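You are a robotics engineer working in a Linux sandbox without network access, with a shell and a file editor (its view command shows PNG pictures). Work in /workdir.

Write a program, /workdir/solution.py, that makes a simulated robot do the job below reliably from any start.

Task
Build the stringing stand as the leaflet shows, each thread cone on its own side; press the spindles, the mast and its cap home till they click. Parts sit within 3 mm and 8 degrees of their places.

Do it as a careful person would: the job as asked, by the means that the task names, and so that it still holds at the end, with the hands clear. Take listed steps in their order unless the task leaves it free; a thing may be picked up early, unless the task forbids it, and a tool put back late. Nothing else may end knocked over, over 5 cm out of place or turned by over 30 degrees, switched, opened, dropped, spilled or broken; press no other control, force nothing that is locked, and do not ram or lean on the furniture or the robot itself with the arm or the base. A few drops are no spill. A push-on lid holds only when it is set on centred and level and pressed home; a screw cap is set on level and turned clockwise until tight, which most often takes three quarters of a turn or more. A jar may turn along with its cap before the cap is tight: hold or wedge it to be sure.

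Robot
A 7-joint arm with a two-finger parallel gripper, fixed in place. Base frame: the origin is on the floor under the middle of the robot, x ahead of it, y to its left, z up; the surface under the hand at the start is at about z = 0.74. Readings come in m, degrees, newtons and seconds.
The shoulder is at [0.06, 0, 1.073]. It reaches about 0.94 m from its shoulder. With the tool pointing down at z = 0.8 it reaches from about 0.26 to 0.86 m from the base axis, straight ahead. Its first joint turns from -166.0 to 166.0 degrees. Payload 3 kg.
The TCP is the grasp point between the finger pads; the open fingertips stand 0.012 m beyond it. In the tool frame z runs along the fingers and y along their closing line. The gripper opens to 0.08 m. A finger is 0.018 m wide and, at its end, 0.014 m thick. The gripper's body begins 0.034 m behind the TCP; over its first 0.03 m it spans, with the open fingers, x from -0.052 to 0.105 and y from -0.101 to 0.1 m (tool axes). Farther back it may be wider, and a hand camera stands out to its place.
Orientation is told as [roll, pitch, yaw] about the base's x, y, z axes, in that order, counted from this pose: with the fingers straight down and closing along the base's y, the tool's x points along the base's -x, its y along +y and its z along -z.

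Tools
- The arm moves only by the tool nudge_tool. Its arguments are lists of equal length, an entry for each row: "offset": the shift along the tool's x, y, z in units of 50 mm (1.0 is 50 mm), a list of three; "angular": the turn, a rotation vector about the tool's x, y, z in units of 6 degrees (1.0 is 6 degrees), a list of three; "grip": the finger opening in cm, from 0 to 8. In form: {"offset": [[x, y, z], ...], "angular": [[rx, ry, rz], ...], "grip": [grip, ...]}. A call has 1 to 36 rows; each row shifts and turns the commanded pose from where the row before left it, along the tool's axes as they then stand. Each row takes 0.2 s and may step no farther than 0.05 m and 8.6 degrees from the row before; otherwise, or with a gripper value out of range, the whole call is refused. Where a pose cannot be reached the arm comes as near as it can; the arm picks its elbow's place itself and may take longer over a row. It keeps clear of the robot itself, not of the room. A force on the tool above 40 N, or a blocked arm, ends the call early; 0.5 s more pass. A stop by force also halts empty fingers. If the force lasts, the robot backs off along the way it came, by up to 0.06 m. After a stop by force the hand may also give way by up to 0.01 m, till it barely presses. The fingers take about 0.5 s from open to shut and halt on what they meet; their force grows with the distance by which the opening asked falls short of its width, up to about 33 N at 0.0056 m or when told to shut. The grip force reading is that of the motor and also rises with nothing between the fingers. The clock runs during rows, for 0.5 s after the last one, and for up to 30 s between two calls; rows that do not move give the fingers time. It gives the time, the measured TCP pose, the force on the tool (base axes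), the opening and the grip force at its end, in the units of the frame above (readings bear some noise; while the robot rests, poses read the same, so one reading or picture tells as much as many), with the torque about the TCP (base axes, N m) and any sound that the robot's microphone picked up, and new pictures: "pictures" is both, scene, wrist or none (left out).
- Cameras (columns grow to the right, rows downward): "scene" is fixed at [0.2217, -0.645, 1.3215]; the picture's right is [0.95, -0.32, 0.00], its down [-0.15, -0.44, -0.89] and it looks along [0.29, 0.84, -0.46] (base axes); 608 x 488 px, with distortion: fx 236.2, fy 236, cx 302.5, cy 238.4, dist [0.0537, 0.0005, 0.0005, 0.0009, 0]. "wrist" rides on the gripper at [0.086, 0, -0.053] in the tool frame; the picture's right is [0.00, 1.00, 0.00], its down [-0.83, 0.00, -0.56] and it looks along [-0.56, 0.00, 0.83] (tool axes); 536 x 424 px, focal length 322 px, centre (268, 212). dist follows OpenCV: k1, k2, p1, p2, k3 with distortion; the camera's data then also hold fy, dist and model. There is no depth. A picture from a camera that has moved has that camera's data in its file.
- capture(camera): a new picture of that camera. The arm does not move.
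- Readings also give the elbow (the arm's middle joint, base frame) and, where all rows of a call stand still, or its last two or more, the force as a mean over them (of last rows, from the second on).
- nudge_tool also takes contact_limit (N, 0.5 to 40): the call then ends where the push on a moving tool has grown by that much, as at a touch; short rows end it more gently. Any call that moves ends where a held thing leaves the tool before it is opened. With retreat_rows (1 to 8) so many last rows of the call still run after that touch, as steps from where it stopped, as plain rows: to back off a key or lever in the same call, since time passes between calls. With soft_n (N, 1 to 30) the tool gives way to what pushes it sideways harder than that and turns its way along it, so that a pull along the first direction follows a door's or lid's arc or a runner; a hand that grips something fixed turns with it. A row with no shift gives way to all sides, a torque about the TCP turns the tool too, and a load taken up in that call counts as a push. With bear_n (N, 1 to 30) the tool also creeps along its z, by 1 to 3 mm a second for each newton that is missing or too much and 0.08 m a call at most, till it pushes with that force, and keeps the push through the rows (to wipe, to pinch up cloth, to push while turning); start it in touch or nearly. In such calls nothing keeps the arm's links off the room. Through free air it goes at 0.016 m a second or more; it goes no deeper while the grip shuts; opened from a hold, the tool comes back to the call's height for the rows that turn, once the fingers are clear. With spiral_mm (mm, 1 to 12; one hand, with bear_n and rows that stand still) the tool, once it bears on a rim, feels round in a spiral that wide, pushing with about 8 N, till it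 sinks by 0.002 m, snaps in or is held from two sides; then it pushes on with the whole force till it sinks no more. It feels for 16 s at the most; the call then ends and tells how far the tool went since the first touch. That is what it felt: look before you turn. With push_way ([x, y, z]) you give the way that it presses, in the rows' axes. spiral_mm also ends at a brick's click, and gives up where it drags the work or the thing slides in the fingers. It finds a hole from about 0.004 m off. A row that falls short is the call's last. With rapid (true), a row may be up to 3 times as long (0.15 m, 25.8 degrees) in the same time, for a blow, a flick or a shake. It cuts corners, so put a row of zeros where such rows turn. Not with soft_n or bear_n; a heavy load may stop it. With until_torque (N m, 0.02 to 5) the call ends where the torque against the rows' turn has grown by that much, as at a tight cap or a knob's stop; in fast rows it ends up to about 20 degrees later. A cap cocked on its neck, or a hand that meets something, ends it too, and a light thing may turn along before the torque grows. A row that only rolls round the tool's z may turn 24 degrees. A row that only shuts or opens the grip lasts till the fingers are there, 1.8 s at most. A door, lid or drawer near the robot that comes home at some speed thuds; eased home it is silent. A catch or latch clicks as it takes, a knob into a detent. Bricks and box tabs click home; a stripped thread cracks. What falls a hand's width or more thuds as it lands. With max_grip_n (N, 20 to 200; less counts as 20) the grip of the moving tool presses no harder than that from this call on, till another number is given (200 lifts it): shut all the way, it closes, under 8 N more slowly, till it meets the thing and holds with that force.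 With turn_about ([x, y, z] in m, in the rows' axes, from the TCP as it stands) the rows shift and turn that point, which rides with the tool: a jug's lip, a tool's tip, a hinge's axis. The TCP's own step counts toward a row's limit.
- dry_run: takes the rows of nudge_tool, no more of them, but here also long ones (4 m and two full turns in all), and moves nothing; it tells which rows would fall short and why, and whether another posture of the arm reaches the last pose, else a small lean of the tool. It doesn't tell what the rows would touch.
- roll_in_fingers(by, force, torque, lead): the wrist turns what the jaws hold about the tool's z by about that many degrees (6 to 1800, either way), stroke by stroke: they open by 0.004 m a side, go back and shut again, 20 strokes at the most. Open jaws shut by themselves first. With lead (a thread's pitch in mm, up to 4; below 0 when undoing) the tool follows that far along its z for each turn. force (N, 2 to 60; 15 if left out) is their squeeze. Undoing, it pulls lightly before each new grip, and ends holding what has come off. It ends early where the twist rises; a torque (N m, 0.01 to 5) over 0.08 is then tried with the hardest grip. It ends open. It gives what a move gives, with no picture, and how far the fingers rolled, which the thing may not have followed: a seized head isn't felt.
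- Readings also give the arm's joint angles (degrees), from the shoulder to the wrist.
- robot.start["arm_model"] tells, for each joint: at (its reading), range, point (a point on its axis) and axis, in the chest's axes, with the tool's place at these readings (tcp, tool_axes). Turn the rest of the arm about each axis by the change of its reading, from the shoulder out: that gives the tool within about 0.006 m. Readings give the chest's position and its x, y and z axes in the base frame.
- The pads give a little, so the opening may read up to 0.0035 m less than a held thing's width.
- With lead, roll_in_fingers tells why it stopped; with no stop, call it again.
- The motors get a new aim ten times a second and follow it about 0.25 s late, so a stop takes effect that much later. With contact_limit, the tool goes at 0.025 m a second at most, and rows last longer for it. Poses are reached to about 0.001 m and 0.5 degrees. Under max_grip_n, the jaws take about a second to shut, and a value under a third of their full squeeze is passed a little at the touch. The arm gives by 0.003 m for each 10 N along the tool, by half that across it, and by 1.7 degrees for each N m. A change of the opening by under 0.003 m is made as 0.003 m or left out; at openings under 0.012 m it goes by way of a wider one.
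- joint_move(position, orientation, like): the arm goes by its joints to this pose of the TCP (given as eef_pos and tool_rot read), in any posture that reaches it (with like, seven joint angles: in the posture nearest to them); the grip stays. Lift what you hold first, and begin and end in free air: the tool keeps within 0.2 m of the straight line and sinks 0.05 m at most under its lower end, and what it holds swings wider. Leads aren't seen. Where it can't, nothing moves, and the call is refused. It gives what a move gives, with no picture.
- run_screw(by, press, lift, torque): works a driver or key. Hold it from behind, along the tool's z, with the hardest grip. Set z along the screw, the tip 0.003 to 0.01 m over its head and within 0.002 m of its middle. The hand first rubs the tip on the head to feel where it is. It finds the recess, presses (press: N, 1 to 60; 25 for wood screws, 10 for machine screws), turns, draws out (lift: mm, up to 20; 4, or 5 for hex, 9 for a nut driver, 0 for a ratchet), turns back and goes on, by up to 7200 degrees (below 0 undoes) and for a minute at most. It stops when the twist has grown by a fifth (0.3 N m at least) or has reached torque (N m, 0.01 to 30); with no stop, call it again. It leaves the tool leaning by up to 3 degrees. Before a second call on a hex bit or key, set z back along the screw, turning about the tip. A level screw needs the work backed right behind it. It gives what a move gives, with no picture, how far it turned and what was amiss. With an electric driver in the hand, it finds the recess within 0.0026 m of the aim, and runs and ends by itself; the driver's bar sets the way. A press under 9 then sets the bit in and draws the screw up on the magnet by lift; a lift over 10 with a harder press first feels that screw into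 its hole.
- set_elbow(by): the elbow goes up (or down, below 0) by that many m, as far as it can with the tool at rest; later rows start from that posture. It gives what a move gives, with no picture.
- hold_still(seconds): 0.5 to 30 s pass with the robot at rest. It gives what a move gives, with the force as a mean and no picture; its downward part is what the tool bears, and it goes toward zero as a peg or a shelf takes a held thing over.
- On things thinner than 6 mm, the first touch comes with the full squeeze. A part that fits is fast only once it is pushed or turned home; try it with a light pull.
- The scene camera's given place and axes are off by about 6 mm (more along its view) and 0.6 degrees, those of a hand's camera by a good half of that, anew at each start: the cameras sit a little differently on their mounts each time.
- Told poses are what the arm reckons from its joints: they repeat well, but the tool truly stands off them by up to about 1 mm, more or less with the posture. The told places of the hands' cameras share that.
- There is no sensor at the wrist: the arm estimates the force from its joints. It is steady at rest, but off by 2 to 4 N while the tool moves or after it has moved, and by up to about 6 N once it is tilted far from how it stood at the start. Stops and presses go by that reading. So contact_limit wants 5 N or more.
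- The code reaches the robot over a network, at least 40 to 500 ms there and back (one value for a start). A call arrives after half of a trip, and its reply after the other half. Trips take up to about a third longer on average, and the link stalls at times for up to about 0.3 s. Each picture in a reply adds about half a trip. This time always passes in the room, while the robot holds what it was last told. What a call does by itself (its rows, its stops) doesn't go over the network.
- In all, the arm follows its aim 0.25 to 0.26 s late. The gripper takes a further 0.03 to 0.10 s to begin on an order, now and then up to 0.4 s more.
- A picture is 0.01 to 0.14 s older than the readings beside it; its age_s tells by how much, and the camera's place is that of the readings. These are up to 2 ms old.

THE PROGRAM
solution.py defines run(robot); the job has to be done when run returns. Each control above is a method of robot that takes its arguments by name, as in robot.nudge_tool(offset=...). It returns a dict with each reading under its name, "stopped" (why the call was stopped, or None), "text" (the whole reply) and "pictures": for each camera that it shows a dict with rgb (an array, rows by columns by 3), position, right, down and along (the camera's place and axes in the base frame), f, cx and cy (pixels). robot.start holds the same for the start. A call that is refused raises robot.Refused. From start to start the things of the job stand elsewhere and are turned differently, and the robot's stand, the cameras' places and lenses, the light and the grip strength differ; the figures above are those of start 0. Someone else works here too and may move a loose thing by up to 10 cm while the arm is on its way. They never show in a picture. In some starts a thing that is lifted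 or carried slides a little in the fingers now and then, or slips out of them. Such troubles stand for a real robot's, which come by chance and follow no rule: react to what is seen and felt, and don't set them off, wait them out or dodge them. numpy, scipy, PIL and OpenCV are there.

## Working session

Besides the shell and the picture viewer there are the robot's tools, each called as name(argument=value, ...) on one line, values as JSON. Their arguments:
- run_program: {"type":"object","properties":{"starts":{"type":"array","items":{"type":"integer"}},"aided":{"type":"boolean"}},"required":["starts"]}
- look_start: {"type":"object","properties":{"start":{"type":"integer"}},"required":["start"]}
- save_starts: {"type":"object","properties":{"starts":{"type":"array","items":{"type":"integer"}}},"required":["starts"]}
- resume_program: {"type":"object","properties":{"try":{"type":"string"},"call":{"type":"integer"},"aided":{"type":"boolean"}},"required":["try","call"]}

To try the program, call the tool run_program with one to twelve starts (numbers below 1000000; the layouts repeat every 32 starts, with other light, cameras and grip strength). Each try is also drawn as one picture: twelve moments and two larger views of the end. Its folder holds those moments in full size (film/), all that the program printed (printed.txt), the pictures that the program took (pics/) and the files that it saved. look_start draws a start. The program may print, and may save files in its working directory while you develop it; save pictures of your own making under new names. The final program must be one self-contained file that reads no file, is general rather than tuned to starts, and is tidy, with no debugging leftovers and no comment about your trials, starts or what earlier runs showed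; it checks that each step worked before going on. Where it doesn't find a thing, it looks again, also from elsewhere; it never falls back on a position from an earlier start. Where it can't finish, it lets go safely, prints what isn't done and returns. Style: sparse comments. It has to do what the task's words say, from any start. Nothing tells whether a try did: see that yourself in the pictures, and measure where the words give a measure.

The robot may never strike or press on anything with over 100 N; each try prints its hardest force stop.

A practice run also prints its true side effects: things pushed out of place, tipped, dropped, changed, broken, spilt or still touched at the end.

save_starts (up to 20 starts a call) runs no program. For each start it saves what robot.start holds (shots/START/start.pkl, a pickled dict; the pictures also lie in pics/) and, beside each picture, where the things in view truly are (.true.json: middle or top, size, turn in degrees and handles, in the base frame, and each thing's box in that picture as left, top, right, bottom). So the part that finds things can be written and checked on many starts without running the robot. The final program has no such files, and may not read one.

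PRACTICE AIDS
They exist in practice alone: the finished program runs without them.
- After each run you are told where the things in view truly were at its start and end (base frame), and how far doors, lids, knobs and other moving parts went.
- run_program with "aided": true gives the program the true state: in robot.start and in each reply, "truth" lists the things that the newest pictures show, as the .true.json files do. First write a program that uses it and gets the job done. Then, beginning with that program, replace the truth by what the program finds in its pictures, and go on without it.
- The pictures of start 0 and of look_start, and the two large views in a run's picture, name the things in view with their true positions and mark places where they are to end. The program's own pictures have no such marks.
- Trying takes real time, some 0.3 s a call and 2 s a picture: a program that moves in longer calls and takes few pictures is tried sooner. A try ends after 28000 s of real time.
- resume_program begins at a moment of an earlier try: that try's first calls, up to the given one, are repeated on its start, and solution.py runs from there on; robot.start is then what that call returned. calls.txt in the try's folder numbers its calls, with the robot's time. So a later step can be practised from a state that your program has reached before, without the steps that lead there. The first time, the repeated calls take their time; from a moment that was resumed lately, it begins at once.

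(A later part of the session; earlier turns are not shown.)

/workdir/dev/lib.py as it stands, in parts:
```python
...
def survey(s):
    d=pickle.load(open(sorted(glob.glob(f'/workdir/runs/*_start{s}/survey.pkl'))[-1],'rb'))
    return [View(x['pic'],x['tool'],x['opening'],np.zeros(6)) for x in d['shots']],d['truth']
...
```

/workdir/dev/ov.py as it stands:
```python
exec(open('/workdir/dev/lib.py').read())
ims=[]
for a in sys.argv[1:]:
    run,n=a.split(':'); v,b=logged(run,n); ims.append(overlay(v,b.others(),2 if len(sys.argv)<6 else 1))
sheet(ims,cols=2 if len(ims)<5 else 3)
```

```bash
cd /workdir && python3 dev/ov.py 018_start13:55 018_start13:58 018_start5:16 018_start14:206 && head -40 runs/018_start5/log.txt | cut -c1-170
```

```text
> survey 
  > find_base 
    > travel (0.3584 -0.4012 1.1500 y-53.4 p15.0)
      #1 t2.8 x10 [0.3582, -0.4006, 1.1501] [-0.1, 15.2, -53.3] F[0.6, 2.0, 0.2] w0.08 j5=0.0 
    locate (view2) base () -> (0.2292 [0.7187 -0.2050 0.7400 y173.6 t0.0])
  < [0.7187 -0.2050 0.7400 y173.6 t0.0]
  > travel (0.4036 -0.3352 1.1500 y-44.3 p15.0)
    #3 t6.5 x3 [0.4037, -0.3358, 1.15] [0.1, 14.7, -44.5] F[0.5, 0.9, -2.3] w0.08 j5=0.6 
  > travel (0.5331 0.0810 1.1500 y9.7 p15.0)
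    #5 t9.9 x13 [0.5316, 0.082, 1.1498] [-0.2, 15.1, 9.9] F[2.2, 0.2, -0.8] w0.08 j5=2.2 
  > travel (0.5183 -0.1426 1.1500 y-17.3 p15.0)
    #7 t12.1 x7 [0.5178, -0.1431, 1.1488] [0.5, 15.1, -17.2] F[1.5, 1.7, -2.3] w0.08 j5=1.4 
  > travel (0.6711 -0.1902 1.0500 y-17.3 p20.0)
    #9 t14.2 x6 [0.6712, -0.1905, 1.0508] [-0.3, 20.0, -17.4] F[2.1, 1.7, 0.5] w0.08 j5=-6.8 
  > travel (0.6902 -0.1961 1.0500 y67.7 p20.0)
    #11 t17.6 x13 [0.6899, -0.1959, 1.05] [0.2, 20.2, 67.7] F[0.3, 2.5, 0.1] w0.08 j5=-30.7 
  > travel (0.7284 -0.2080 1.0500 y147.7 p12.0)
    #13 t21.1 x13 [0.7293, -0.2086, 1.0507] [-0.2, 12.2, 147.8] F[0.5, 0.3, 0.5] w0.08 j5=-23.5 
  calibrate (view8 view10 view12 view14) [0.7236 -0.2076 0.7400 y173.7 t0.0] -> 0.1223
  locate (view4 view6 view8) leaflet () -> (0.3081 [0.8334 -0.1350 0.7400 y-82.5 t0.0])
  locate (view4 view6 view8) base -> (0.2341 [0.6588 -0.1353 0.7400 y83.4 t0.0])
  locate (view4 view6 view8) lime -> (0.1749 [0.6308 0.2620 0.7400 y-0.0 t0.0])
  locate (view4 view6 view8) violet -> (0.2388 [0.7513 0.1410 0.7400 y-0.0 t0.0])
  locate (view4 view6 view8) arm -> (0.1977 [0.5733 -0.3556 0.7400 y168.1 t0.0])
  locate (view4 view6 view8) seat -> (0.2342 [0.5374 0.0130 0.7400 y-0.0 t0.0])
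  locate (view4 view6 view8) seat -> (0.2041 [0.4409 -0.2053 0.7400 y-0.0 t0.0])
  locate (view4 view6 view8) block -> (0.1881 [0.7163 -0.3744 0.7400 y86.4 t0.0])
  fill_block (view4 view6 view8) block[0.7163 -0.3744 0.7400 y86.4 t0.0] -> None
  locate (view4 view6 view8) cap -> (0.3089 [0.5567 -0.0759 0.7400 y-0.0 t0.0])
  locate (view4 view6 view8) cup -> (0.2771 [0.5400 0.1458 0.7400 y0.0 t0.0])
  take_stock (view4 view6 view8) -> None
  lime_side (view4 view6 view8) -> -37.51
> mount spindle for the lime cone
  > choose spindle for the lime cone
  < (spindle[0.7197 -0.3195 0.7530 y-93.6 t0.0] (0.7197 -0.3195 0.8320 y46.2 p15.0) (0.6308 -0.2025 0.8300 y-1.5 p15.0))
  > review spindle[0.7197 -0.3195 0.7530 y-93.6 t0.0]
    > travel (0.6540 -0.2877 1.1300 y-25.8 p15.0)
      #15 t52.0 x26 [0.6529, -0.2875, 1.1299] [-0.1, 15.1, -26.1] F[1.2, 0.2, -0.2] w0.08 j5=-4.9 
    check view16 leaflet[0.8334 -0.1350 0.7400 y-82.5 t0.0] -> True
    check view16 base[0.6588 -0.1353 0.7400 y83.4 t0.0] -> False
```

View /workdir/tmp/a.png

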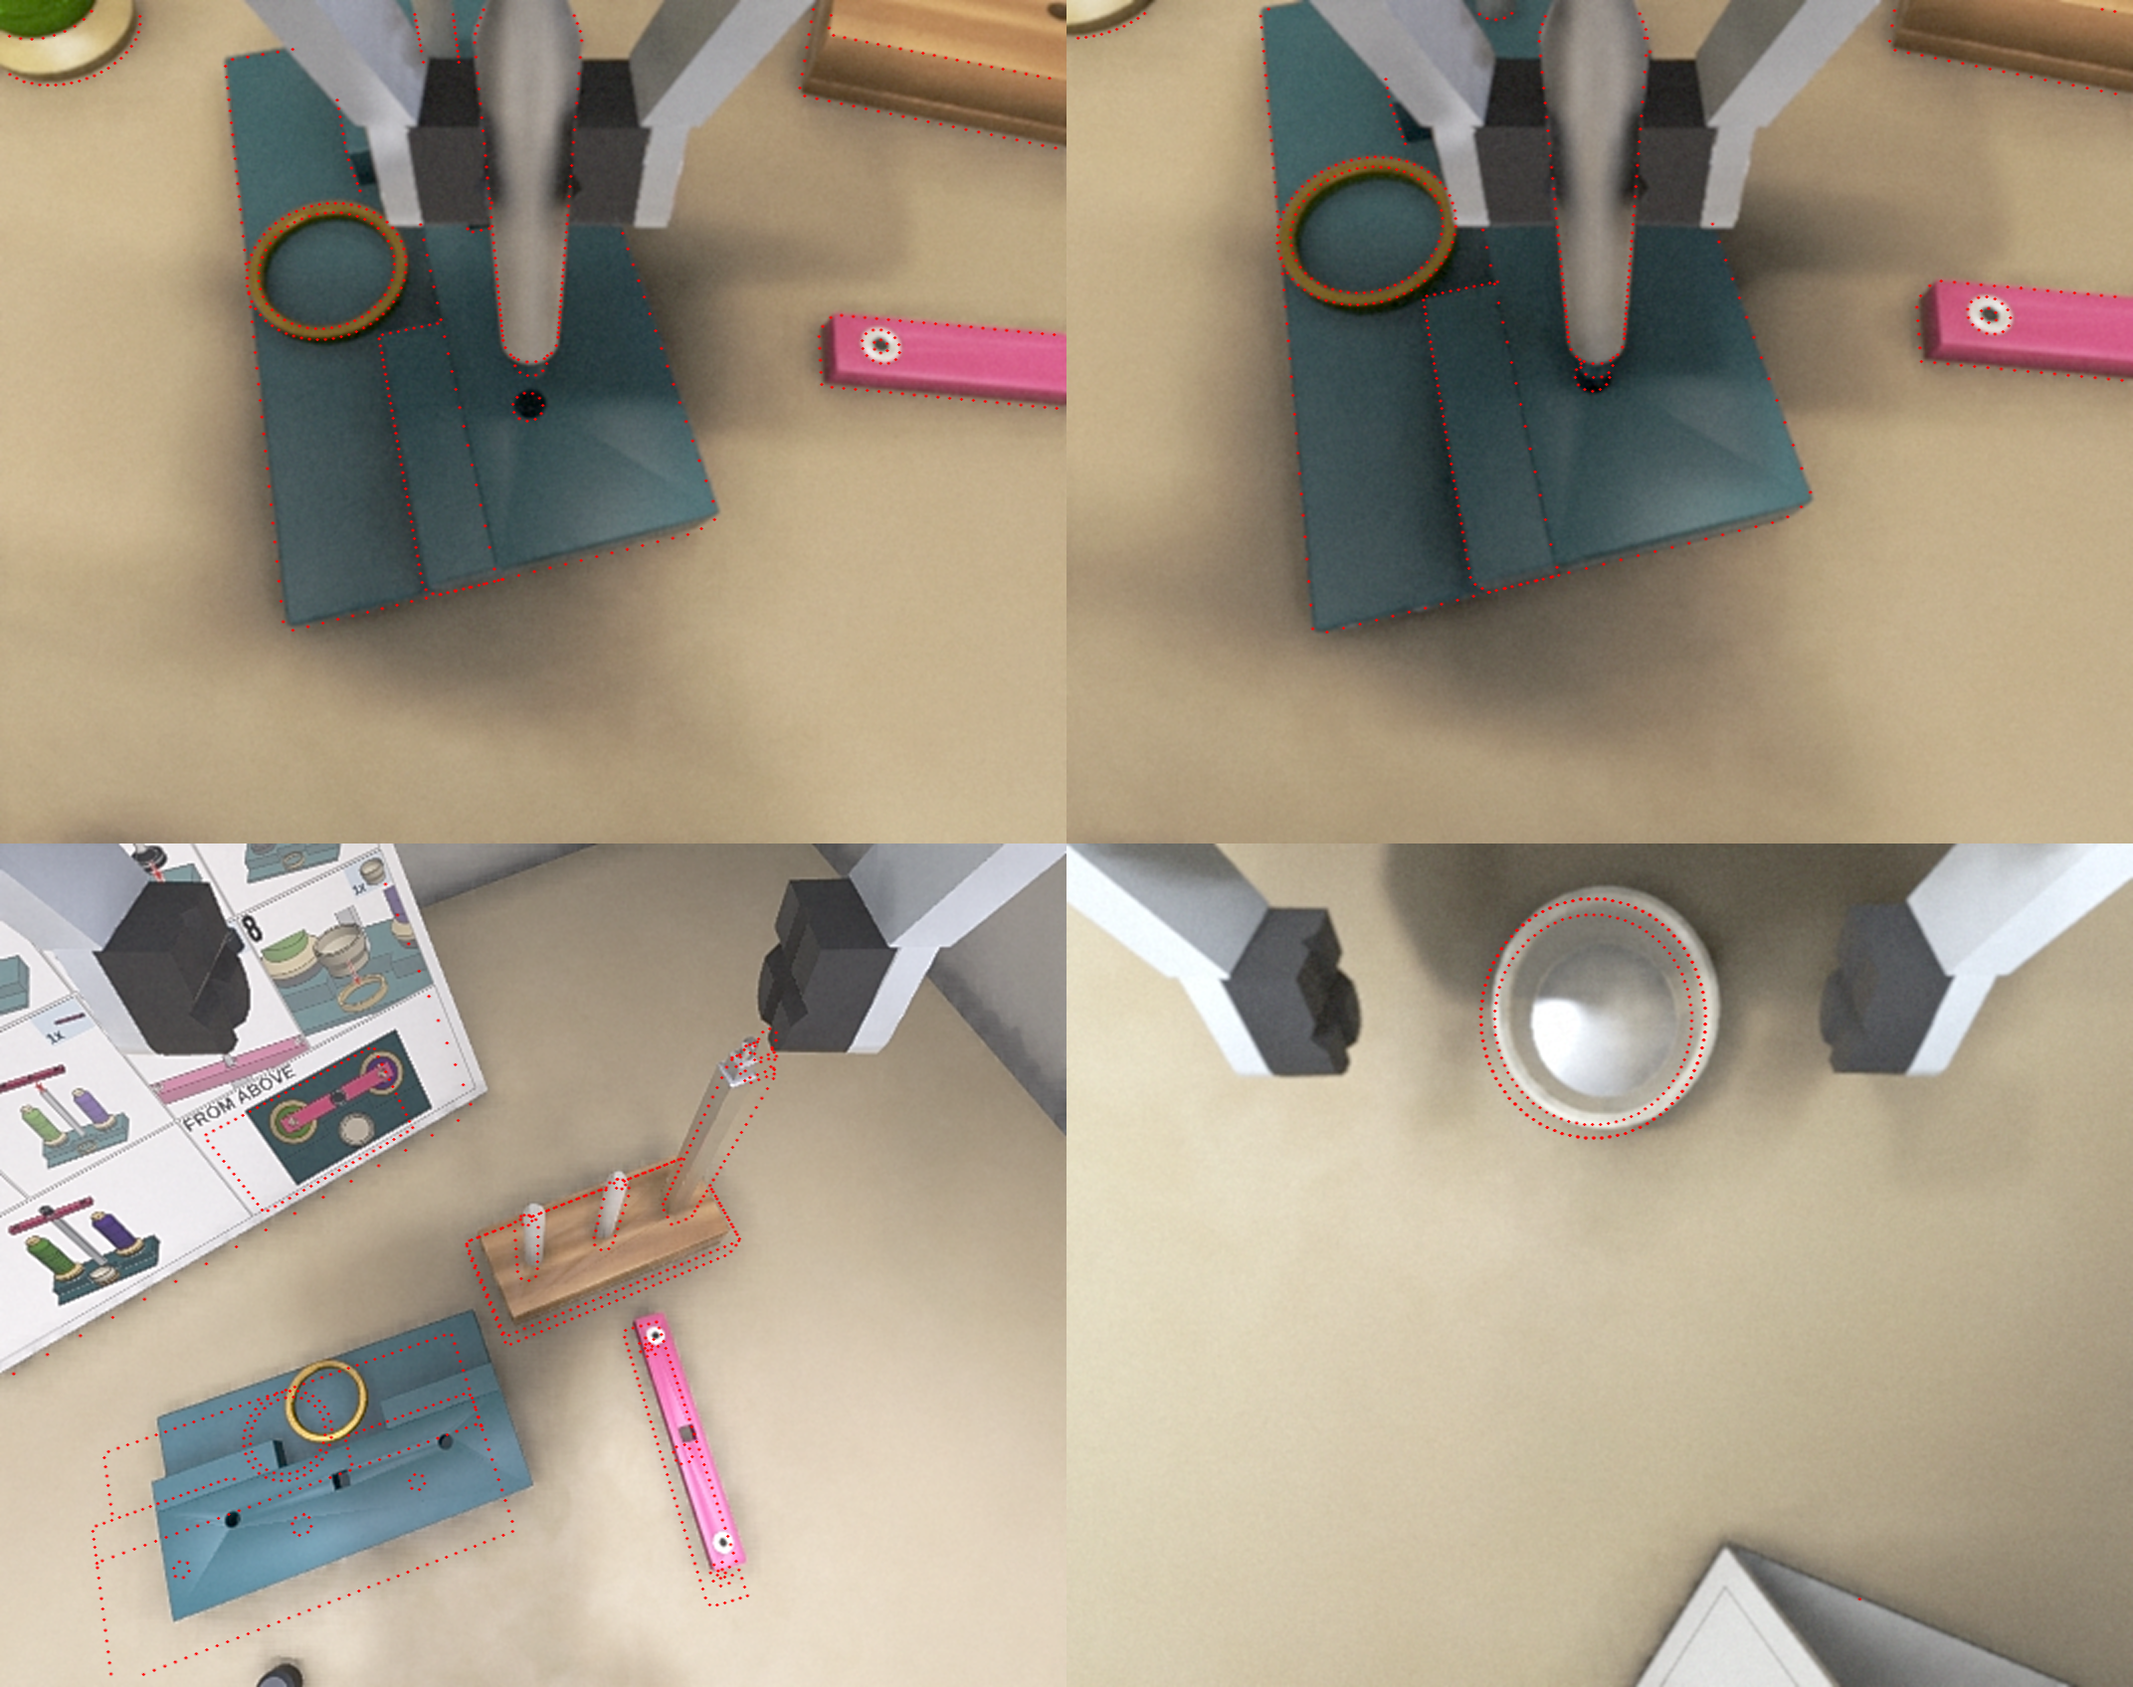

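```bash
cd /workdir && awk '/mount guide arm/{f=1} f' runs/018_start16/log.txt | cut -c1-160 | grep -v "check view.*True" | grep -v "> sight" | head -90
```

```text
> mount guide arm
  > choose guide arm
  < (arm[0.5112 -0.3643 0.7400 y159.9 t0.0] (0.5112 -0.3643 0.7560 y-20.1 p15.0) (0.5492 -0.0883 0.9430 y-43.8 p15.0))
  > review arm[0.5112 -0.3643 0.7400 y159.9 t0.0]
    > travel (0.4645 -0.3266 1.1300 y-38.9 p15.0)
      #161 t314.9 x8 [0.464, -0.3253, 1.1314] [-0.2, 14.7, -39.3] F[1.7, -2.4, -2.0] w0.027 j5=0.0 
  > choose guide arm
  < (arm[0.5115 -0.3653 0.7400 y159.8 t0.0] (0.5115 -0.3653 0.7560 y-20.2 p15.0) (0.5491 -0.0877 0.9430 y-43.9 p15.0))
  > pick arm[0.5115 -0.3653 0.7400 y159.8 t0.0] (0.5115 -0.3653 0.7560 y-20.2 p15.0)
    > travel (0.5115 -0.3653 0.8028 y-20.2 p15.0)
      #163 t318.2 x10 [0.5112, -0.3653, 0.8028] [0.1, 15.4, -20.3] F[0.2, -2.6, -0.2] w0.044 j5=-4.7 
    fit_upright view164 arm[0.5119 -0.3654 0.7400 y159.8 t0.0] [0.5119 -0.3654 0.7400 y159.8 t0.0] -> (0.6951 [0.5119 -0.3654 0.7400 y159.8 t0.0])
    #165 t321.4 x11 [0.5113, -0.3656, 0.7583] [-0.2, 14.9, -19.8] F[0.8, -2.2, 1.8] w0.044 j5=-5.0 
    #166 t322.3 x1 [0.5129, -0.365, 0.7556] [-0.2, 14.9, -19.8] F[1.6, -2.4, 1.0] w0.044 j5=-5.0 
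    #167 t323.5 x2 [0.5126, -0.365, 0.7554] [-0.1, 14.9, -19.8] F[1.6, -2.3, 0.4] w0.0216 j5=-4.9 
    #168 t324.9 x4 [0.5119, -0.3648, 0.7853] [-0.1, 14.9, -19.8] F[0.7, -2.2, -1.8] w0.0 j5=-4.8 stopped in row 4: the held thing left the tool; the commanded p
  > travel (0.5491 -0.0877 0.9940 y-43.9 p15.0)
    #169 t328.6 x15 [0.5489, -0.087, 0.9936] [-0.4, 15.1, -44.2] F[1.7, -2.8, -0.7] w0.0 j5=7.7 
  > insert arm[0.5484 -0.0867 0.9782 y135.5 t0.4] guide arm -43.87
      fit_held view170 arm[0.5484 -0.0867 0.9782 y135.5 t0.4] -> (0.3528 [-0.0084 -0.0001 0.0292 y0.6 t173.3])
      fit_base view170 -> (0.7924 [0.5360 -0.1021 0.7401 y-44.0 t0.0])
      fit_upright view170 mast[0.5498 -0.0877 0.7490 y-44.0 t0.0] [0.5498 -0.0877 0.7491 y-44.0 t0.0] -> (0 [0.5498 -0.0877 0.7491 y-44.0 t0.0])
    < [0.5498 -0.0877 0.9270 y-44.0 t0.0]
    #171 t330.8 x2 [0.5466, -0.0846, 0.9877] [0.3, 6.7, -43.2] F[0.7, -1.0, 0.7] w0.0 j5=4.7 
    #172 t331.6 x1 [0.5461, -0.084, 0.9833] [0.3, 6.7, -43.2] F[1.9, -1.2, 0.4] w0.0 j5=4.7 
      fit_held view173 arm[0.5497 -0.0873 0.9533 y136.1 t0.4] -> (0.4125 [-0.0015 0.0004 0.0247 y-0.1 t177.2])
      fit_base view173 -> (0.8201 [0.5353 -0.1028 0.7400 y-44.1 t0.0])
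      fit_upright view173 mast[0.5492 -0.0884 0.7490 y-44.1 t0.0] [0.5492 -0.0884 0.7490 y-44.1 t0.0] -> (0 [0.5492 -0.0884 0.7490 y-44.1 t0.0])
    < [0.5492 -0.0884 0.9270 y-44.1 t0.0]
    #174 t333.8 x1 [0.5499, -0.0906, 0.9826] [0.3, 6.7, -43.2] F[1.0, -1.1, 0.9] w0.0 j5=4.5 
    #175 t334.7 x1 [0.5497, -0.0892, 0.9812] [0.3, 6.7, -43.2] F[0.1, -1.9, -1.2] w0.0 j5=4.5 
    #176 t335.6 x1 [0.5503, -0.0895, 0.9804] [0.3, 6.7, -43.2] F[0.9, -0.9, -0.2] w0.0 j5=4.5 
    #177 t337.6 x7 [0.5495, -0.0898, 0.971] [0.3, 6.7, -43.2] F[0.6, -1.0, 0.0] w0.0 j5=4.4 
    #178 t339.5 x7 [0.5502, -0.0904, 0.9603] [0.3, 6.7, -43.2] F[1.4, -1.3, 1.0] w0.0 j5=4.3 stopped in row 7: the force on the tool changed by as much as was a
    #179 t340.6 x2 [0.5502, -0.0903, 0.9653] [0.3, 6.6, -43.2] F[0.7, -1.1, -1.1] w0.0 j5=4.3 
      fit_held view180 arm[0.5496 -0.0890 0.9406 y136.9 t3.9] -> (0.2546 [0.0125 0.0002 0.0323 y-0.1 t160.7])
      fit_base view180 -> (0.7273 [0.5353 -0.1027 0.7399 y-44.0 t0.0])
      fit_upright view180 mast[0.5492 -0.0883 0.7490 y-44.0 t0.0] [0.5492 -0.0883 0.7489 y-44.0 t0.0] -> (0.2578 [0.5475 -0.0870 0.7489 y-44.0 t0.0])
    < [0.5475 -0.0870 0.9270 y-44.0 t0.0]
    #181 t342.8 x1 [0.5579, -0.0986, 0.9642] [0.3, 6.7, -43.1] F[1.0, -2.0, -0.5] w0.0 j5=4.0 
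    #182 t343.8 x1 [0.56, -0.0977, 0.9634] [0.3, 6.6, -43.2] F[0.6, -2.2, -0.5] w0.0 j5=3.9 
    #183 t344.7 x1 [0.5589, -0.0985, 0.962] [0.3, 6.7, -43.2] F[2.8, -1.0, 1.1] w0.0 j5=4.0 
    #184 t345.9 x3 [0.5589, -0.0988, 0.958] [0.3, 6.7, -43.2] F[0.7, -1.0, 0.4] w0.0 j5=3.9 
  #185 t347.2 x2 [0.5589, -0.0988, 0.958] [0.3, 6.7, -43.2] F[0.7, -1.0, 0.4] w0.034 j5=3.9 
  #186 t349.1 x6 [0.5585, -0.0983, 1.0045] [0.3, 6.7, -43.2] F[1.5, -2.8, -1.2] w0.034 j5=4.2 
> mount mast cap
  > choose mast cap
  < (cap[0.7009 0.0100 0.7400 y-0.0 t0.0] (0.7009 0.0100 0.7585 y18.9 p20.0) (0.5492 -0.0883 0.9575 y-40.2 p20.0))
  > review cap[0.7009 0.0100 0.7400 y-0.0 t0.0]
    > travel (0.6409 0.0091 1.1300 y0.9 p15.0)
      #187 t352.4 x8 [0.6409, 0.0082, 1.1294] [0.0, 14.8, 0.7] F[0.2, -1.0, -0.6] w0.034 j5=-3.0 
  > choose mast cap
  < (cap[0.7025 0.0078 0.7400 y-0.0 t0.0] (0.7025 0.0078 0.7585 y18.7 p20.0) (0.5492 -0.0883 0.9575 y-40.2 p20.0))
  > pick cap[0.7025 0.0078 0.7400 y-0.0 t0.0] (0.7025 0.0078 0.7585 y18.7 p20.0)
    > travel (0.7025 0.0078 0.8122 y18.7 p20.0)
      #189 t356.9 x10 [0.702, 0.0089, 0.8139] [-0.2, 20.2, 18.7] F[1.1, -2.9, 0.0] w0.0459 j5=-16.3 
    check view190 cap[0.7025 0.0078 0.7400 y-0.0 t0.0] -> False
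    fit_upright view190 cap[0.7025 0.0078 0.7400 y-0.0 t0.0] [0.7025 0.0078 0.7400 y-0.0 t0.0] -> (0.03775 [0.7034 0.0078 0.7400 y-0.0 t0.0])
    !! Trouble pick it is not where it was
  !! Trouble mount it is not where it was
> mount mast cap
  > choose mast cap
  < (cap[0.7025 0.0078 0.7400 y-0.0 t0.0] (0.7025 0.0078 0.7585 y18.7 p20.0) (0.5492 -0.0883 0.9575 y-40.2 p20.0))
  > review cap[0.7025 0.0078 0.7400 y-0.0 t0.0]
    > travel (0.6425 0.0071 1.1300 y0.7 p15.0)
      #191 t361.1 x10 [0.6424, 0.0052, 1.1295] [0.1, 14.9, 0.9] F[1.1, -1.9, -0.8] w0.0459 j5=-2.9 
    check view192 cap[0.7025 0.0078 0.7400 y-0.0 t0.0] -> False
    locate (view192) cap -> (0.5347 [0.7700 0.0189 0.7400 y-0.0 t0.0])
    find_again (view192) cap[0.7025 0.0078 0.7400 y-0.0 t0.0] -> True
  > choose mast cap
  < (cap[0.7700 0.0189 0.7400 y-0.0 t0.0] (0.7700 0.0189 0.7560 y1.5 p0.0) (0.5492 -0.0883 0.9550 y-46.2 p0.0))
  > pick cap[0.7700 0.0189 0.7400 y-0.0 t0.0] (0.7700 0.0189 0.7560 y1.5 p0.0)
    > travel (0.7700 0.0189 0.8097 y1.5 p0.0)
      #193 t365.5 x11 [0.7697, 0.0206, 0.81] [0.1, 0.2, 1.5] F[1.2, -1.5, -0.1] w0.0459 j5=-11.3 
    fit_upright view194 cap[0.7707 0.0184 0.7400 y-0.0 t0.0] [0.7707 0.0184 0.7400 y-0.0 t0.0] -> (0.4237 [0.7707 0.0184 0.7400 y-0.0 t0.0])
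    #195 t369.1 x13 [0.7702, 0.0176, 0.7571] [-0.2, -0.1, 1.5] F[0.2, -1.7, 1.1] w0.0459 j5=-12.1 
    #196 t369.9 x1 [0.7711, 0.0184, 0.7559] [-0.2, -0.1, 1.5] F[0.4, -1.3, 0.8] w0.0459 j5=-12.1 
    #197 t371.1 x2 [0.771, 0.0184, 0.7559] [-0.2, -0.1, 1.5] F[0.3, -1.3, 0.8] w0.0232 j5=-12.1 
    #198 t372.6 x4 [0.7705, 0.0189, 0.7853] [-0.2, -0.1, 1.5] F[1.3, -2.1, 0.8] w0.0232 j5=-11.6 
  > travel (0.5492 -0.0883 0.9940 y-46.2 p0.0)
    #199 t375.9 x12 [0.5489, -0.0901, 0.9942] [0.0, 0.0, -46.3] F[1.1, -0.6, 0.7] w0.0232 j5=0.3 
  > insert cap[0.5487 -0.0899 0.9783 y-47.8 t0.2] mast cap -46.23
      fit_held view200 cap[0.5487 -0.0899 0.9783 y-47.8 t0.2] -> (0.643 [-0.0004 0.0001 0.0169 y-178.5 t179.1])
      fit_base view200 -> (0.4623 [0.5352 -0.1030 0.7393 y-43.7 t0.0])
      fit_upright view200 mast[0.5490 -0.0885 0.7490 y-43.7 t0.0] [0.5490 -0.0885 0.7483 y-43.7 t0.0] -> (0.3423 [0.5494 -0.0889 0.7483 y-43.7 t0.0])
    < [0.5494 -0.0889 0.9390 y-43.7 t0.0]
    #201 t378.9 x5 [0.5489, -0.0873, 0.9742] [0.0, -0.9, -46.3] F[0.7, -2.5, -0.9] w0.0232 j5=-0.6 
    #202 t379.8 x1 [0.5493, -0.0895, 0.9708] [0.0, -0.9, -46.3] F[1.7, -0.5, 1.2] w0.0232 j5=-0.6 
      fit_held view203 cap[0.5498 -0.0899 0.9539 y-47.8 t0.2] -> (0.6516 [-0.0005 0.0001 0.0169 y-178.5 t179.1])
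      fit_base view203 -> (0.4489 [0.5352 -0.1027 0.7393 y-43.6 t0.0])
```

```bash
cd /workdir && awk '/mount bead cup/{f=1} f' runs/018_start17/log.txt | cut -c1-160 | grep -v "check view.*True" | grep -v "> sight" | head -36
```

```text
> mount bead cup
  > choose bead cup
  < (cup[0.6614 0.4051 0.7400 y-0.0 t0.0] (0.6614 0.4051 0.7660 y100.0 p-20.0) (0.5860 -0.0987 0.7720 y1.4 p-20.0))
  > review cup[0.6614 0.4051 0.7400 y-0.0 t0.0]
    > travel (0.6074 0.3687 1.1300 y34.0 p15.0)
      #197 t370.7 x14 [0.6067, 0.3686, 1.1277] [-0.7, 14.9, 33.8] F[-1.6, 0.7, -1.0] w0.0359 j5=-1.6 
  > choose bead cup
  < (cup[0.6614 0.4047 0.7400 y-0.0 t0.0] (0.6614 0.4047 0.7660 y99.9 p-20.0) (0.5860 -0.0987 0.7720 y1.4 p-20.0))
  > pick cup[0.6614 0.4047 0.7400 y-0.0 t0.0] (0.6614 0.4047 0.7660 y99.9 p-20.0)
    > travel (0.6614 0.4047 0.8270 y99.9 p-20.0)
      #199 t376.9 x17 [0.6597, 0.4069, 0.8278] [0.0, -20.4, 100.0] F[-1.3, 0.9, -1.0] w0.0728 j5=8.5 
    check view200 cup[0.6614 0.4047 0.7400 y-0.0 t0.0] -> False
    fit_upright view200 cup[0.6614 0.4047 0.7400 y-0.0 t0.0] [0.6614 0.4047 0.7400 y-0.0 t0.0] -> (0.3553 [0.6614 0.4053 0.7400 y-0.0 t0.0])
    #201 t380.6 x14 [0.6616, 0.4055, 0.7682] [0.1, -19.8, 99.9] F[0.5, 1.5, -0.9] w0.0728 j5=7.3 
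    #202 t381.5 x1 [0.6618, 0.4051, 0.766] [0.1, -19.8, 99.9] F[-0.3, 1.2, -1.5] w0.0728 j5=7.2 
    #203 t382.7 x2 [0.6617, 0.4053, 0.7659] [0.1, -19.8, 99.9] F[-0.1, 1.2, -1.3] w0.0502 j5=7.2 
    #204 t384.1 x4 [0.6616, 0.4047, 0.7963] [0.1, -19.8, 99.9] F[-1.8, 0.7, -1.8] w0.0502 j5=7.3 
  > travel (0.5860 -0.0987 0.8110 y1.4 p-20.0)
    #205 t390.6 x28 [0.5854, -0.0996, 0.8093] [0.0, -20.0, 1.4] F[-0.4, 1.4, -0.5] w0.0502 j5=33.9 
  > insert cup[0.5856 -0.0996 0.7834 y-98.5 t0.2] bead cup 1.374
      fit_held view206 cup[0.5856 -0.0996 0.7834 y-98.5 t0.2] -> (0.4253 [0.0111 -0.0001 0.0213 y-80.4 t160.6])
      fit_base view206 -> (0.5066 [0.6207 -0.0991 0.7409 y-90.1 t0.0])
    < [0.5857 -0.0991 0.7460 y-90.1 t0.0]
    #207 t393.8 x5 [0.5887, -0.0985, 0.7895] [-0.1, -19.5, 1.4] F[0.3, 1.7, -0.2] w0.0502 j5=33.5 
    #208 t394.6 x1 [0.5889, -0.098, 0.784] [-0.1, -19.5, 1.5] F[0.3, 2.1, -0.7] w0.0502 j5=33.3 
      fit_held view209 cup[0.5855 -0.0982 0.7602 y-98.6 t0.1] -> (0.3835 [0.0111 -0.0001 0.0213 y-80.2 t160.6])
      fit_base view209 -> (0.4474 [0.6212 -0.0989 0.7410 y-90.1 t0.0])
    < [0.5862 -0.0988 0.7460 y-90.1 t0.0]
    #210 t396.9 x1 [0.5898, -0.099, 0.7826] [-0.1, -19.5, 1.5] F[0.3, 1.6, -0.8] w0.0502 j5=33.2 
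    #211 t397.7 x1 [0.5899, -0.0992, 0.7814] [-0.1, -19.5, 1.5] F[-0.1, 1.5, -0.5] w0.0502 j5=33.2 
    #212 t398.6 x1 [0.5896, -0.0979, 0.7813] [-0.1, -19.5, 1.5] F[-0.1, 1.1, -1.1] w0.0502 j5=33.2 
    #213 t399.9 x7 [0.5893, -0.0981, 0.7802] [-0.1, -19.5, 1.5] F[-0.7, 0.6, 0.0] w0.0502 j5=33.1 stopped in row 4: the force on the tool changed by as much as 
    #214 t401.0 x2 [0.5894, -0.0984, 0.7854] [-0.1, -19.5, 1.4] F[-0.2, 0.2, -2.0] w0.0502 j5=33.2 
      fit_held view215 cup[0.5860 -0.0986 0.7616 y-99.0 t0.1] -> (0.4076 [0.0108 0.0001 0.0215 y-80.1 t161.2])
      fit_base view215 -> (0.4462 [0.6210 -0.0991 0.7408 y-90.0 t0.0])
    < [0.5860 -0.0991 0.7460 y-90.0 t0.0]
```

```bash
cd /workdir && awk '/mount bead cup/{f=1} f' runs/018_start16/log.txt | cut -c1-160 | grep -v "check view.*True" | grep -v "> sight" | sed -n 8,36p; python3 dev/ov.py 018_start17:200 018_start17:209 018_start16:$(awk '/mount bead cup/{f=1} f&&/fit_upright/{print $2; exit}' runs/018_start16/log.txt | tr -d view) 018_start16:$(awk '/mount bead cup/{f=1} f&&/fit_held/{n++; if(n==2){print $2; exit}}' runs/018_start16/log.txt | tr -d view)
```

```text
  < (cup[0.7314 0.3398 0.7400 y0.0 t0.0] (0.7314 0.3398 0.7664 y92.8 p-25.0) (0.5111 -0.1280 0.7724 y44.2 p-25.0))
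  > pick cup[0.7314 0.3398 0.7400 y0.0 t0.0] (0.7314 0.3398 0.7664 y92.8 p-25.0)
    > travel (0.7314 0.3398 0.8274 y92.8 p-25.0)
      #217 t406.0 x18 [0.7332, 0.3389, 0.829] [-0.4, -24.8, 93.0] F[1.6, -0.2, -0.4] w0.0732 j5=-10.6 
    check view218 cup[0.7314 0.3398 0.7400 y0.0 t0.0] -> False
    fit_upright view218 cup[0.7314 0.3398 0.7400 y0.0 t0.0] [0.7314 0.3398 0.7400 y0.0 t0.0] -> (0.4553 [0.7322 0.3396 0.7400 y0.0 t0.0])
    #219 t409.8 x14 [0.7312, 0.3394, 0.7673] [0.4, -25.0, 92.7] F[1.8, -2.0, -1.0] w0.0732 j5=-11.3 
    #220 t410.7 x1 [0.7329, 0.3391, 0.7665] [0.3, -25.0, 92.7] F[0.7, -2.2, -0.6] w0.0732 j5=-11.4 
    #221 t412.4 x2 [0.7329, 0.3392, 0.7667] [0.4, -25.0, 92.7] F[1.8, -2.8, -0.1] w0.0502 j5=-11.3 
    #222 t413.9 x4 [0.7338, 0.3394, 0.7966] [0.3, -24.9, 92.7] F[2.3, -2.7, -3.4] w0.0502 j5=-10.8 
  > travel (0.5111 -0.1280 0.8114 y44.2 p-25.0)
    #223 t421.2 x30 [0.5096, -0.1277, 0.8085] [0.0, -25.2, 44.1] F[1.1, -1.8, -1.4] w0.05 j5=47.7 
  > insert cup[0.5100 -0.1273 0.7818 y-48.8 t0.4] bead cup 44.15
      fit_held view224 cup[0.5100 -0.1273 0.7818 y-48.8 t0.4] -> (0.4347 [0.0125 0.0000 0.0237 y-87.5 t154.7])
      fit_base view224 -> (0.4385 [0.5349 -0.1022 0.7398 y-43.6 t0.0])
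    < [0.5108 -0.1275 0.7460 y-43.6 t0.0]
    #225 t424.4 x4 [0.5124, -0.1267, 0.7925] [0.0, -25.1, 44.1] F[2.1, -1.4, -0.7] w0.05 j5=47.1 
    #226 t425.3 x1 [0.511, -0.1268, 0.7865] [0.0, -25.1, 44.1] F[1.9, -0.7, -1.1] w0.05 j5=47.1 
      fit_held view227 cup[0.5100 -0.1277 0.7598 y-48.8 t0.4] -> (0.4306 [0.0123 0.0000 0.0236 y-87.5 t154.8])
      fit_base view227 -> (0.3937 [0.5359 -0.1019 0.7401 y-43.9 t0.0])
    < [0.5116 -0.1271 0.7460 y-43.9 t0.0]
    #228 t428.0 x1 [0.5131, -0.1267, 0.7852] [0.1, -25.1, 44.1] F[1.1, -1.1, -2.0] w0.05 j5=46.8 
    #229 t428.8 x1 [0.5123, -0.1259, 0.7846] [0.0, -25.1, 44.1] F[0.9, -3.2, -1.4] w0.05 j5=47.0 
    #230 t429.6 x1 [0.5125, -0.1259, 0.7839] [0.0, -25.1, 44.1] F[0.6, -2.6, -0.5] w0.05 j5=46.9 
    #231 t431.3 x7 [0.5128, -0.1272, 0.781] [0.0, -25.1, 44.1] F[1.1, -0.8, 0.3] w0.05 j5=46.7 stopped in row 5: the force on the tool changed by as much as was
    #232 t432.4 x2 [0.5127, -0.1269, 0.786] [0.1, -25.1, 44.1] F[0.9, -1.2, -2.1] w0.05 j5=46.8 
      fit_held view233 cup[0.5118 -0.1277 0.7594 y-48.7 t0.2] -> (0.4443 [0.0125 0.0001 0.0230 y-87.7 t155.5])
      fit_base view233 -> (0.4166 [0.5359 -0.1019 0.7402 y-43.8 t0.0])
    < [0.5117 -0.1272 0.7460 y-43.8 t0.0]
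```

View /workdir/tmp/a.png

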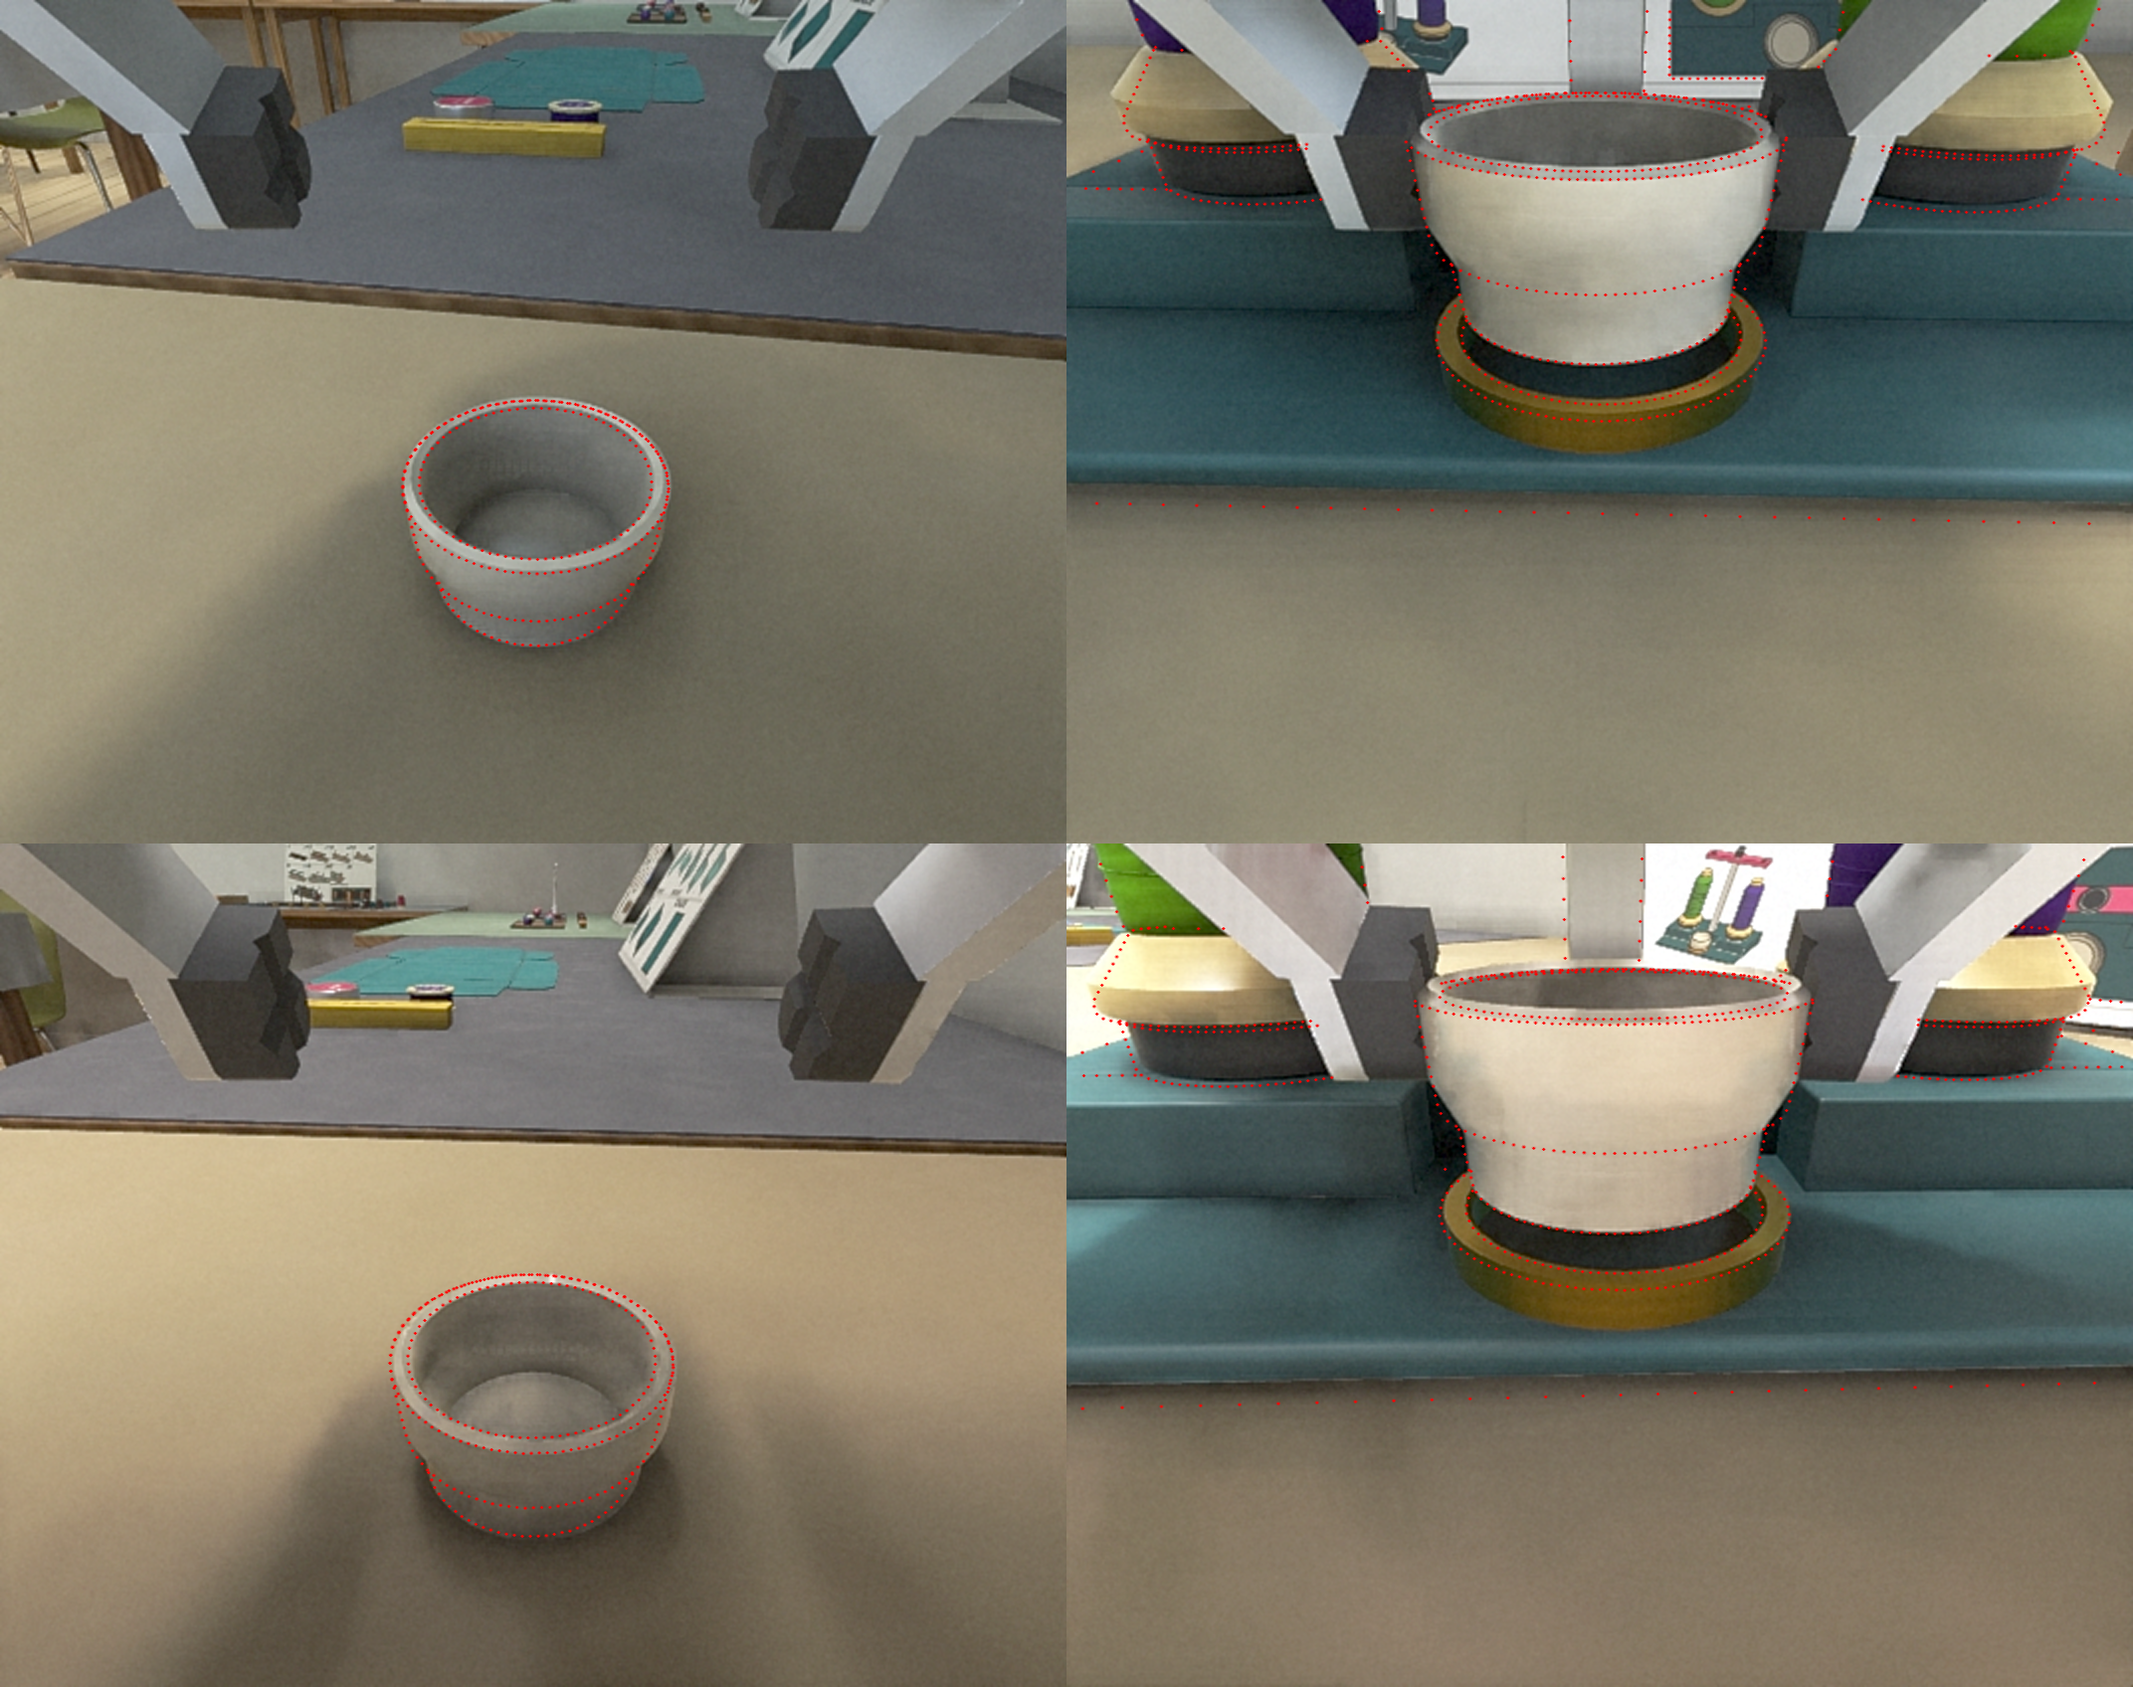

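```bash
cd /workdir && ls runs/018_start17 | grep -v "^v[0-9]*.pkl" ; cat dev/t_bear.py | cut -c1-200; for s in 8 9 10 11 12 13 14 15 16 17 18; do echo -n "$s: "; awk '/^> mount/{if(n!="")printf "%s=%d ", n, c-1; n=$3 substr($6,1,1); c=0} /> sight/{c++} END{printf "%s=%d\n", n, c-1}' runs/018_start$s/log.txt; done; python3 - <<'E'
exec(open('/workdir/dev/lib.py').read())
v,t=survey(49)
for x in t: print({k:x[k] for k in x if k!='box'})
E
```

```text
calls.txt
film
film.png
log.txt
pics
printed.txt
solution.py
exec(open('/workdir/dev/t_plan.py').read().split("if __name__")[0])
for s in range(32,64):
    V,tr=survey(s); b=world(s); b0=bearing(V[0].tool[:3,3]); bb=bearing(b.of('base')[0].middle)
    P=np.array([t.middle for t in b.things if t.kind!='leaflet'])
    print(s%32,'start %.0f base %+.0f r%.2f leaflet %+.0f things %+.0f..%+.0f (rel base %+.0f..%+.0f) r %.2f..%.2f'%(b0,bb-b0,radius(b.of('base')[0].middle),bearing(b.of('leaflet')[0].middle)-b0,beari
8: spindlel=1 spindlev=1 seatl=1 seatv=1 lime=1 violet=1 mast=1 guide=1 mast=1 bead=6
9: spindlel=1 spindlev=1 seatl=1 seatv=1 lime=1 violet=1 mast=1 guide=1 mast=1 bead=2
10: spindlel=1 spindlev=1 seatl=1 seatv=1 lime=1 violet=1 mast=1 guide=1 mast=1 bead=2
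11: spindlel=1 spindlev=1 seatl=1 seatv=1 lime=1 violet=1 mast=1 guide=1 mast=1 bead=1
12: spindlel=1 spindlev=6 seatl=1 seatv=1 lime=1 violet=1 mast=2 guide=-1 guide=1 mast=1 bead=1
13: spindlel=2 spindlev=15
14: spindlel=2 spindlev=1 seatl=-1 seatl=1 seatv=1 lime=1 violet=1 mast=1 guide=1 mast=1 bead=-1 bead=-1
15: spindlel=1 spindlev=1 seatl=1 seatv=1 lime=1 violet=1 mast=1 guide=1 mast=1 bead=6
16: spindlel=1 spindlev=1 seatl=1 seatv=1 lime=1 violet=1 mast=1 guide=2 mast=-1 mast=1 bead=15
17: spindlel=1 spindlev=1 seatl=1 seatv=1 lime=1 violet=1 mast=1 guide=1 mast=1 bead=15
18: spindlel=1 spindlev=1 seatl=1 seatv=1 lime=1 violet=1 mast=1 guide=1 mast=1 bead=1
{'name': 'stringing stand base', 'centre': [0.62, -0.1, 0.753], 'size': [0.23, 0.13, 0.026], 'yaw': -90.0, 'tilt': 0, 'foot_top_z': [0.74, 0.766]}
{'name': 'cone seat', 'centre': [0.571, 0.305, 0.751], 'size': [0.056, 0.056, 0.022], 'yaw': 99.0, 'tilt': 0, 'foot_top_z': [0.74, 0.762]}
{'name': 'lime thread cone', 'centre': [0.481, -0.012, 0.798], 'size': [0.062, 0.062, 0.117], 'yaw': -14.0, 'tilt': 0, 'foot_top_z': [0.74, 0.857]}
{'name': 'cone seat', 'centre': [0.741, 0.081, 0.751], 'size': [0.056, 0.056, 0.022], 'yaw': -38.0, 'tilt': 0, 'foot_top_z': [0.74, 0.762]}
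{'name': 'violet thread cone', 'centre': [0.768, -0.126, 0.798], 'size': [0.062, 0.062, 0.117], 'yaw': 144.0, 'tilt': 0, 'foot_top_z': [0.74, 0.857]}
{'name': 'thread guide arm', 'centre': [0.439, -0.386, 0.746], 'size': [0.17, 0.022, 0.012], 'yaw': -80.0, 'tilt': 0, 'foot_top_z': [0.74, 0.752]}
{'name': 'small bead cup', 'centre': [0.662, 0.403, 0.753], 'size': [0.052, 0.051, 0.027], 'yaw': -138.0, 'tilt': 0, 'foot_top_z': [0.74, 0.767]}
{'name': 'cone spindle', 'centre': [0.67, -0.282, 0.803], 'size': [0.013, 0.013, 0.101], 'yaw': -112.0, 'tilt': 0, 'foot_top_z': [0.753, 0.854]}
{'name': 'cone spindle', 'centre': [0.649, -0.333, 0.803], 'size': [0.013, 0.013, 0.101], 'yaw': -112.0, 'tilt': 0, 'foot_top_z': [0.753, 0.854]}
{'name': 'square mast', 'centre': [0.629, -0.384, 0.85], 'size': [0.015, 0.015, 0.199], 'yaw': -112.0, 'tilt': 0, 'foot_top_z': [0.751, 0.95]}
{'name': 'mast cap', 'centre': [0.742, -0.205, 0.75], 'size': [0.024, 0.024, 0.019], 'yaw': 4.0, 'tilt': 0, 'foot_top_z': [0.74, 0.759]}
{'name': 'spindle block', 'centre': [0.649, -0.333, 0.754], 'size': [0.17, 0.07, 0.028], 'yaw': -112.0, 'tilt': 0, 'foot_top_z': [0.74, 0.768]}
{'name': 'stringing stand leaflet', 'centre': [0.941, -0.084, 0.873], 'size': [0.42, 0.193, 0.265], 'yaw': -87.0, 'tilt': 0, 'foot_top_z': [0.74, 1.005]}
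```

```bash
cd /workdir && ls runs | awk -F_ '{print $1}' | uniq -c; grep -l spiral runs/*/solution.py runs/*/calls.txt 2>/dev/null | head; du -sh runs; df -h . | tail -1
```

```text
      1 002
      1 004
      1 005
      1 006
      1 007
      1 008
      1 009
      1 010
      8 011
      1 012
     12 013
     12 014
      1 015
      1 016
      4 017
     12 018
runs/009_start22/solution.py
runs/010_start22/solution.py
1.4G	runs
/dev/vda        252G  2.9G   79G   4% /
```

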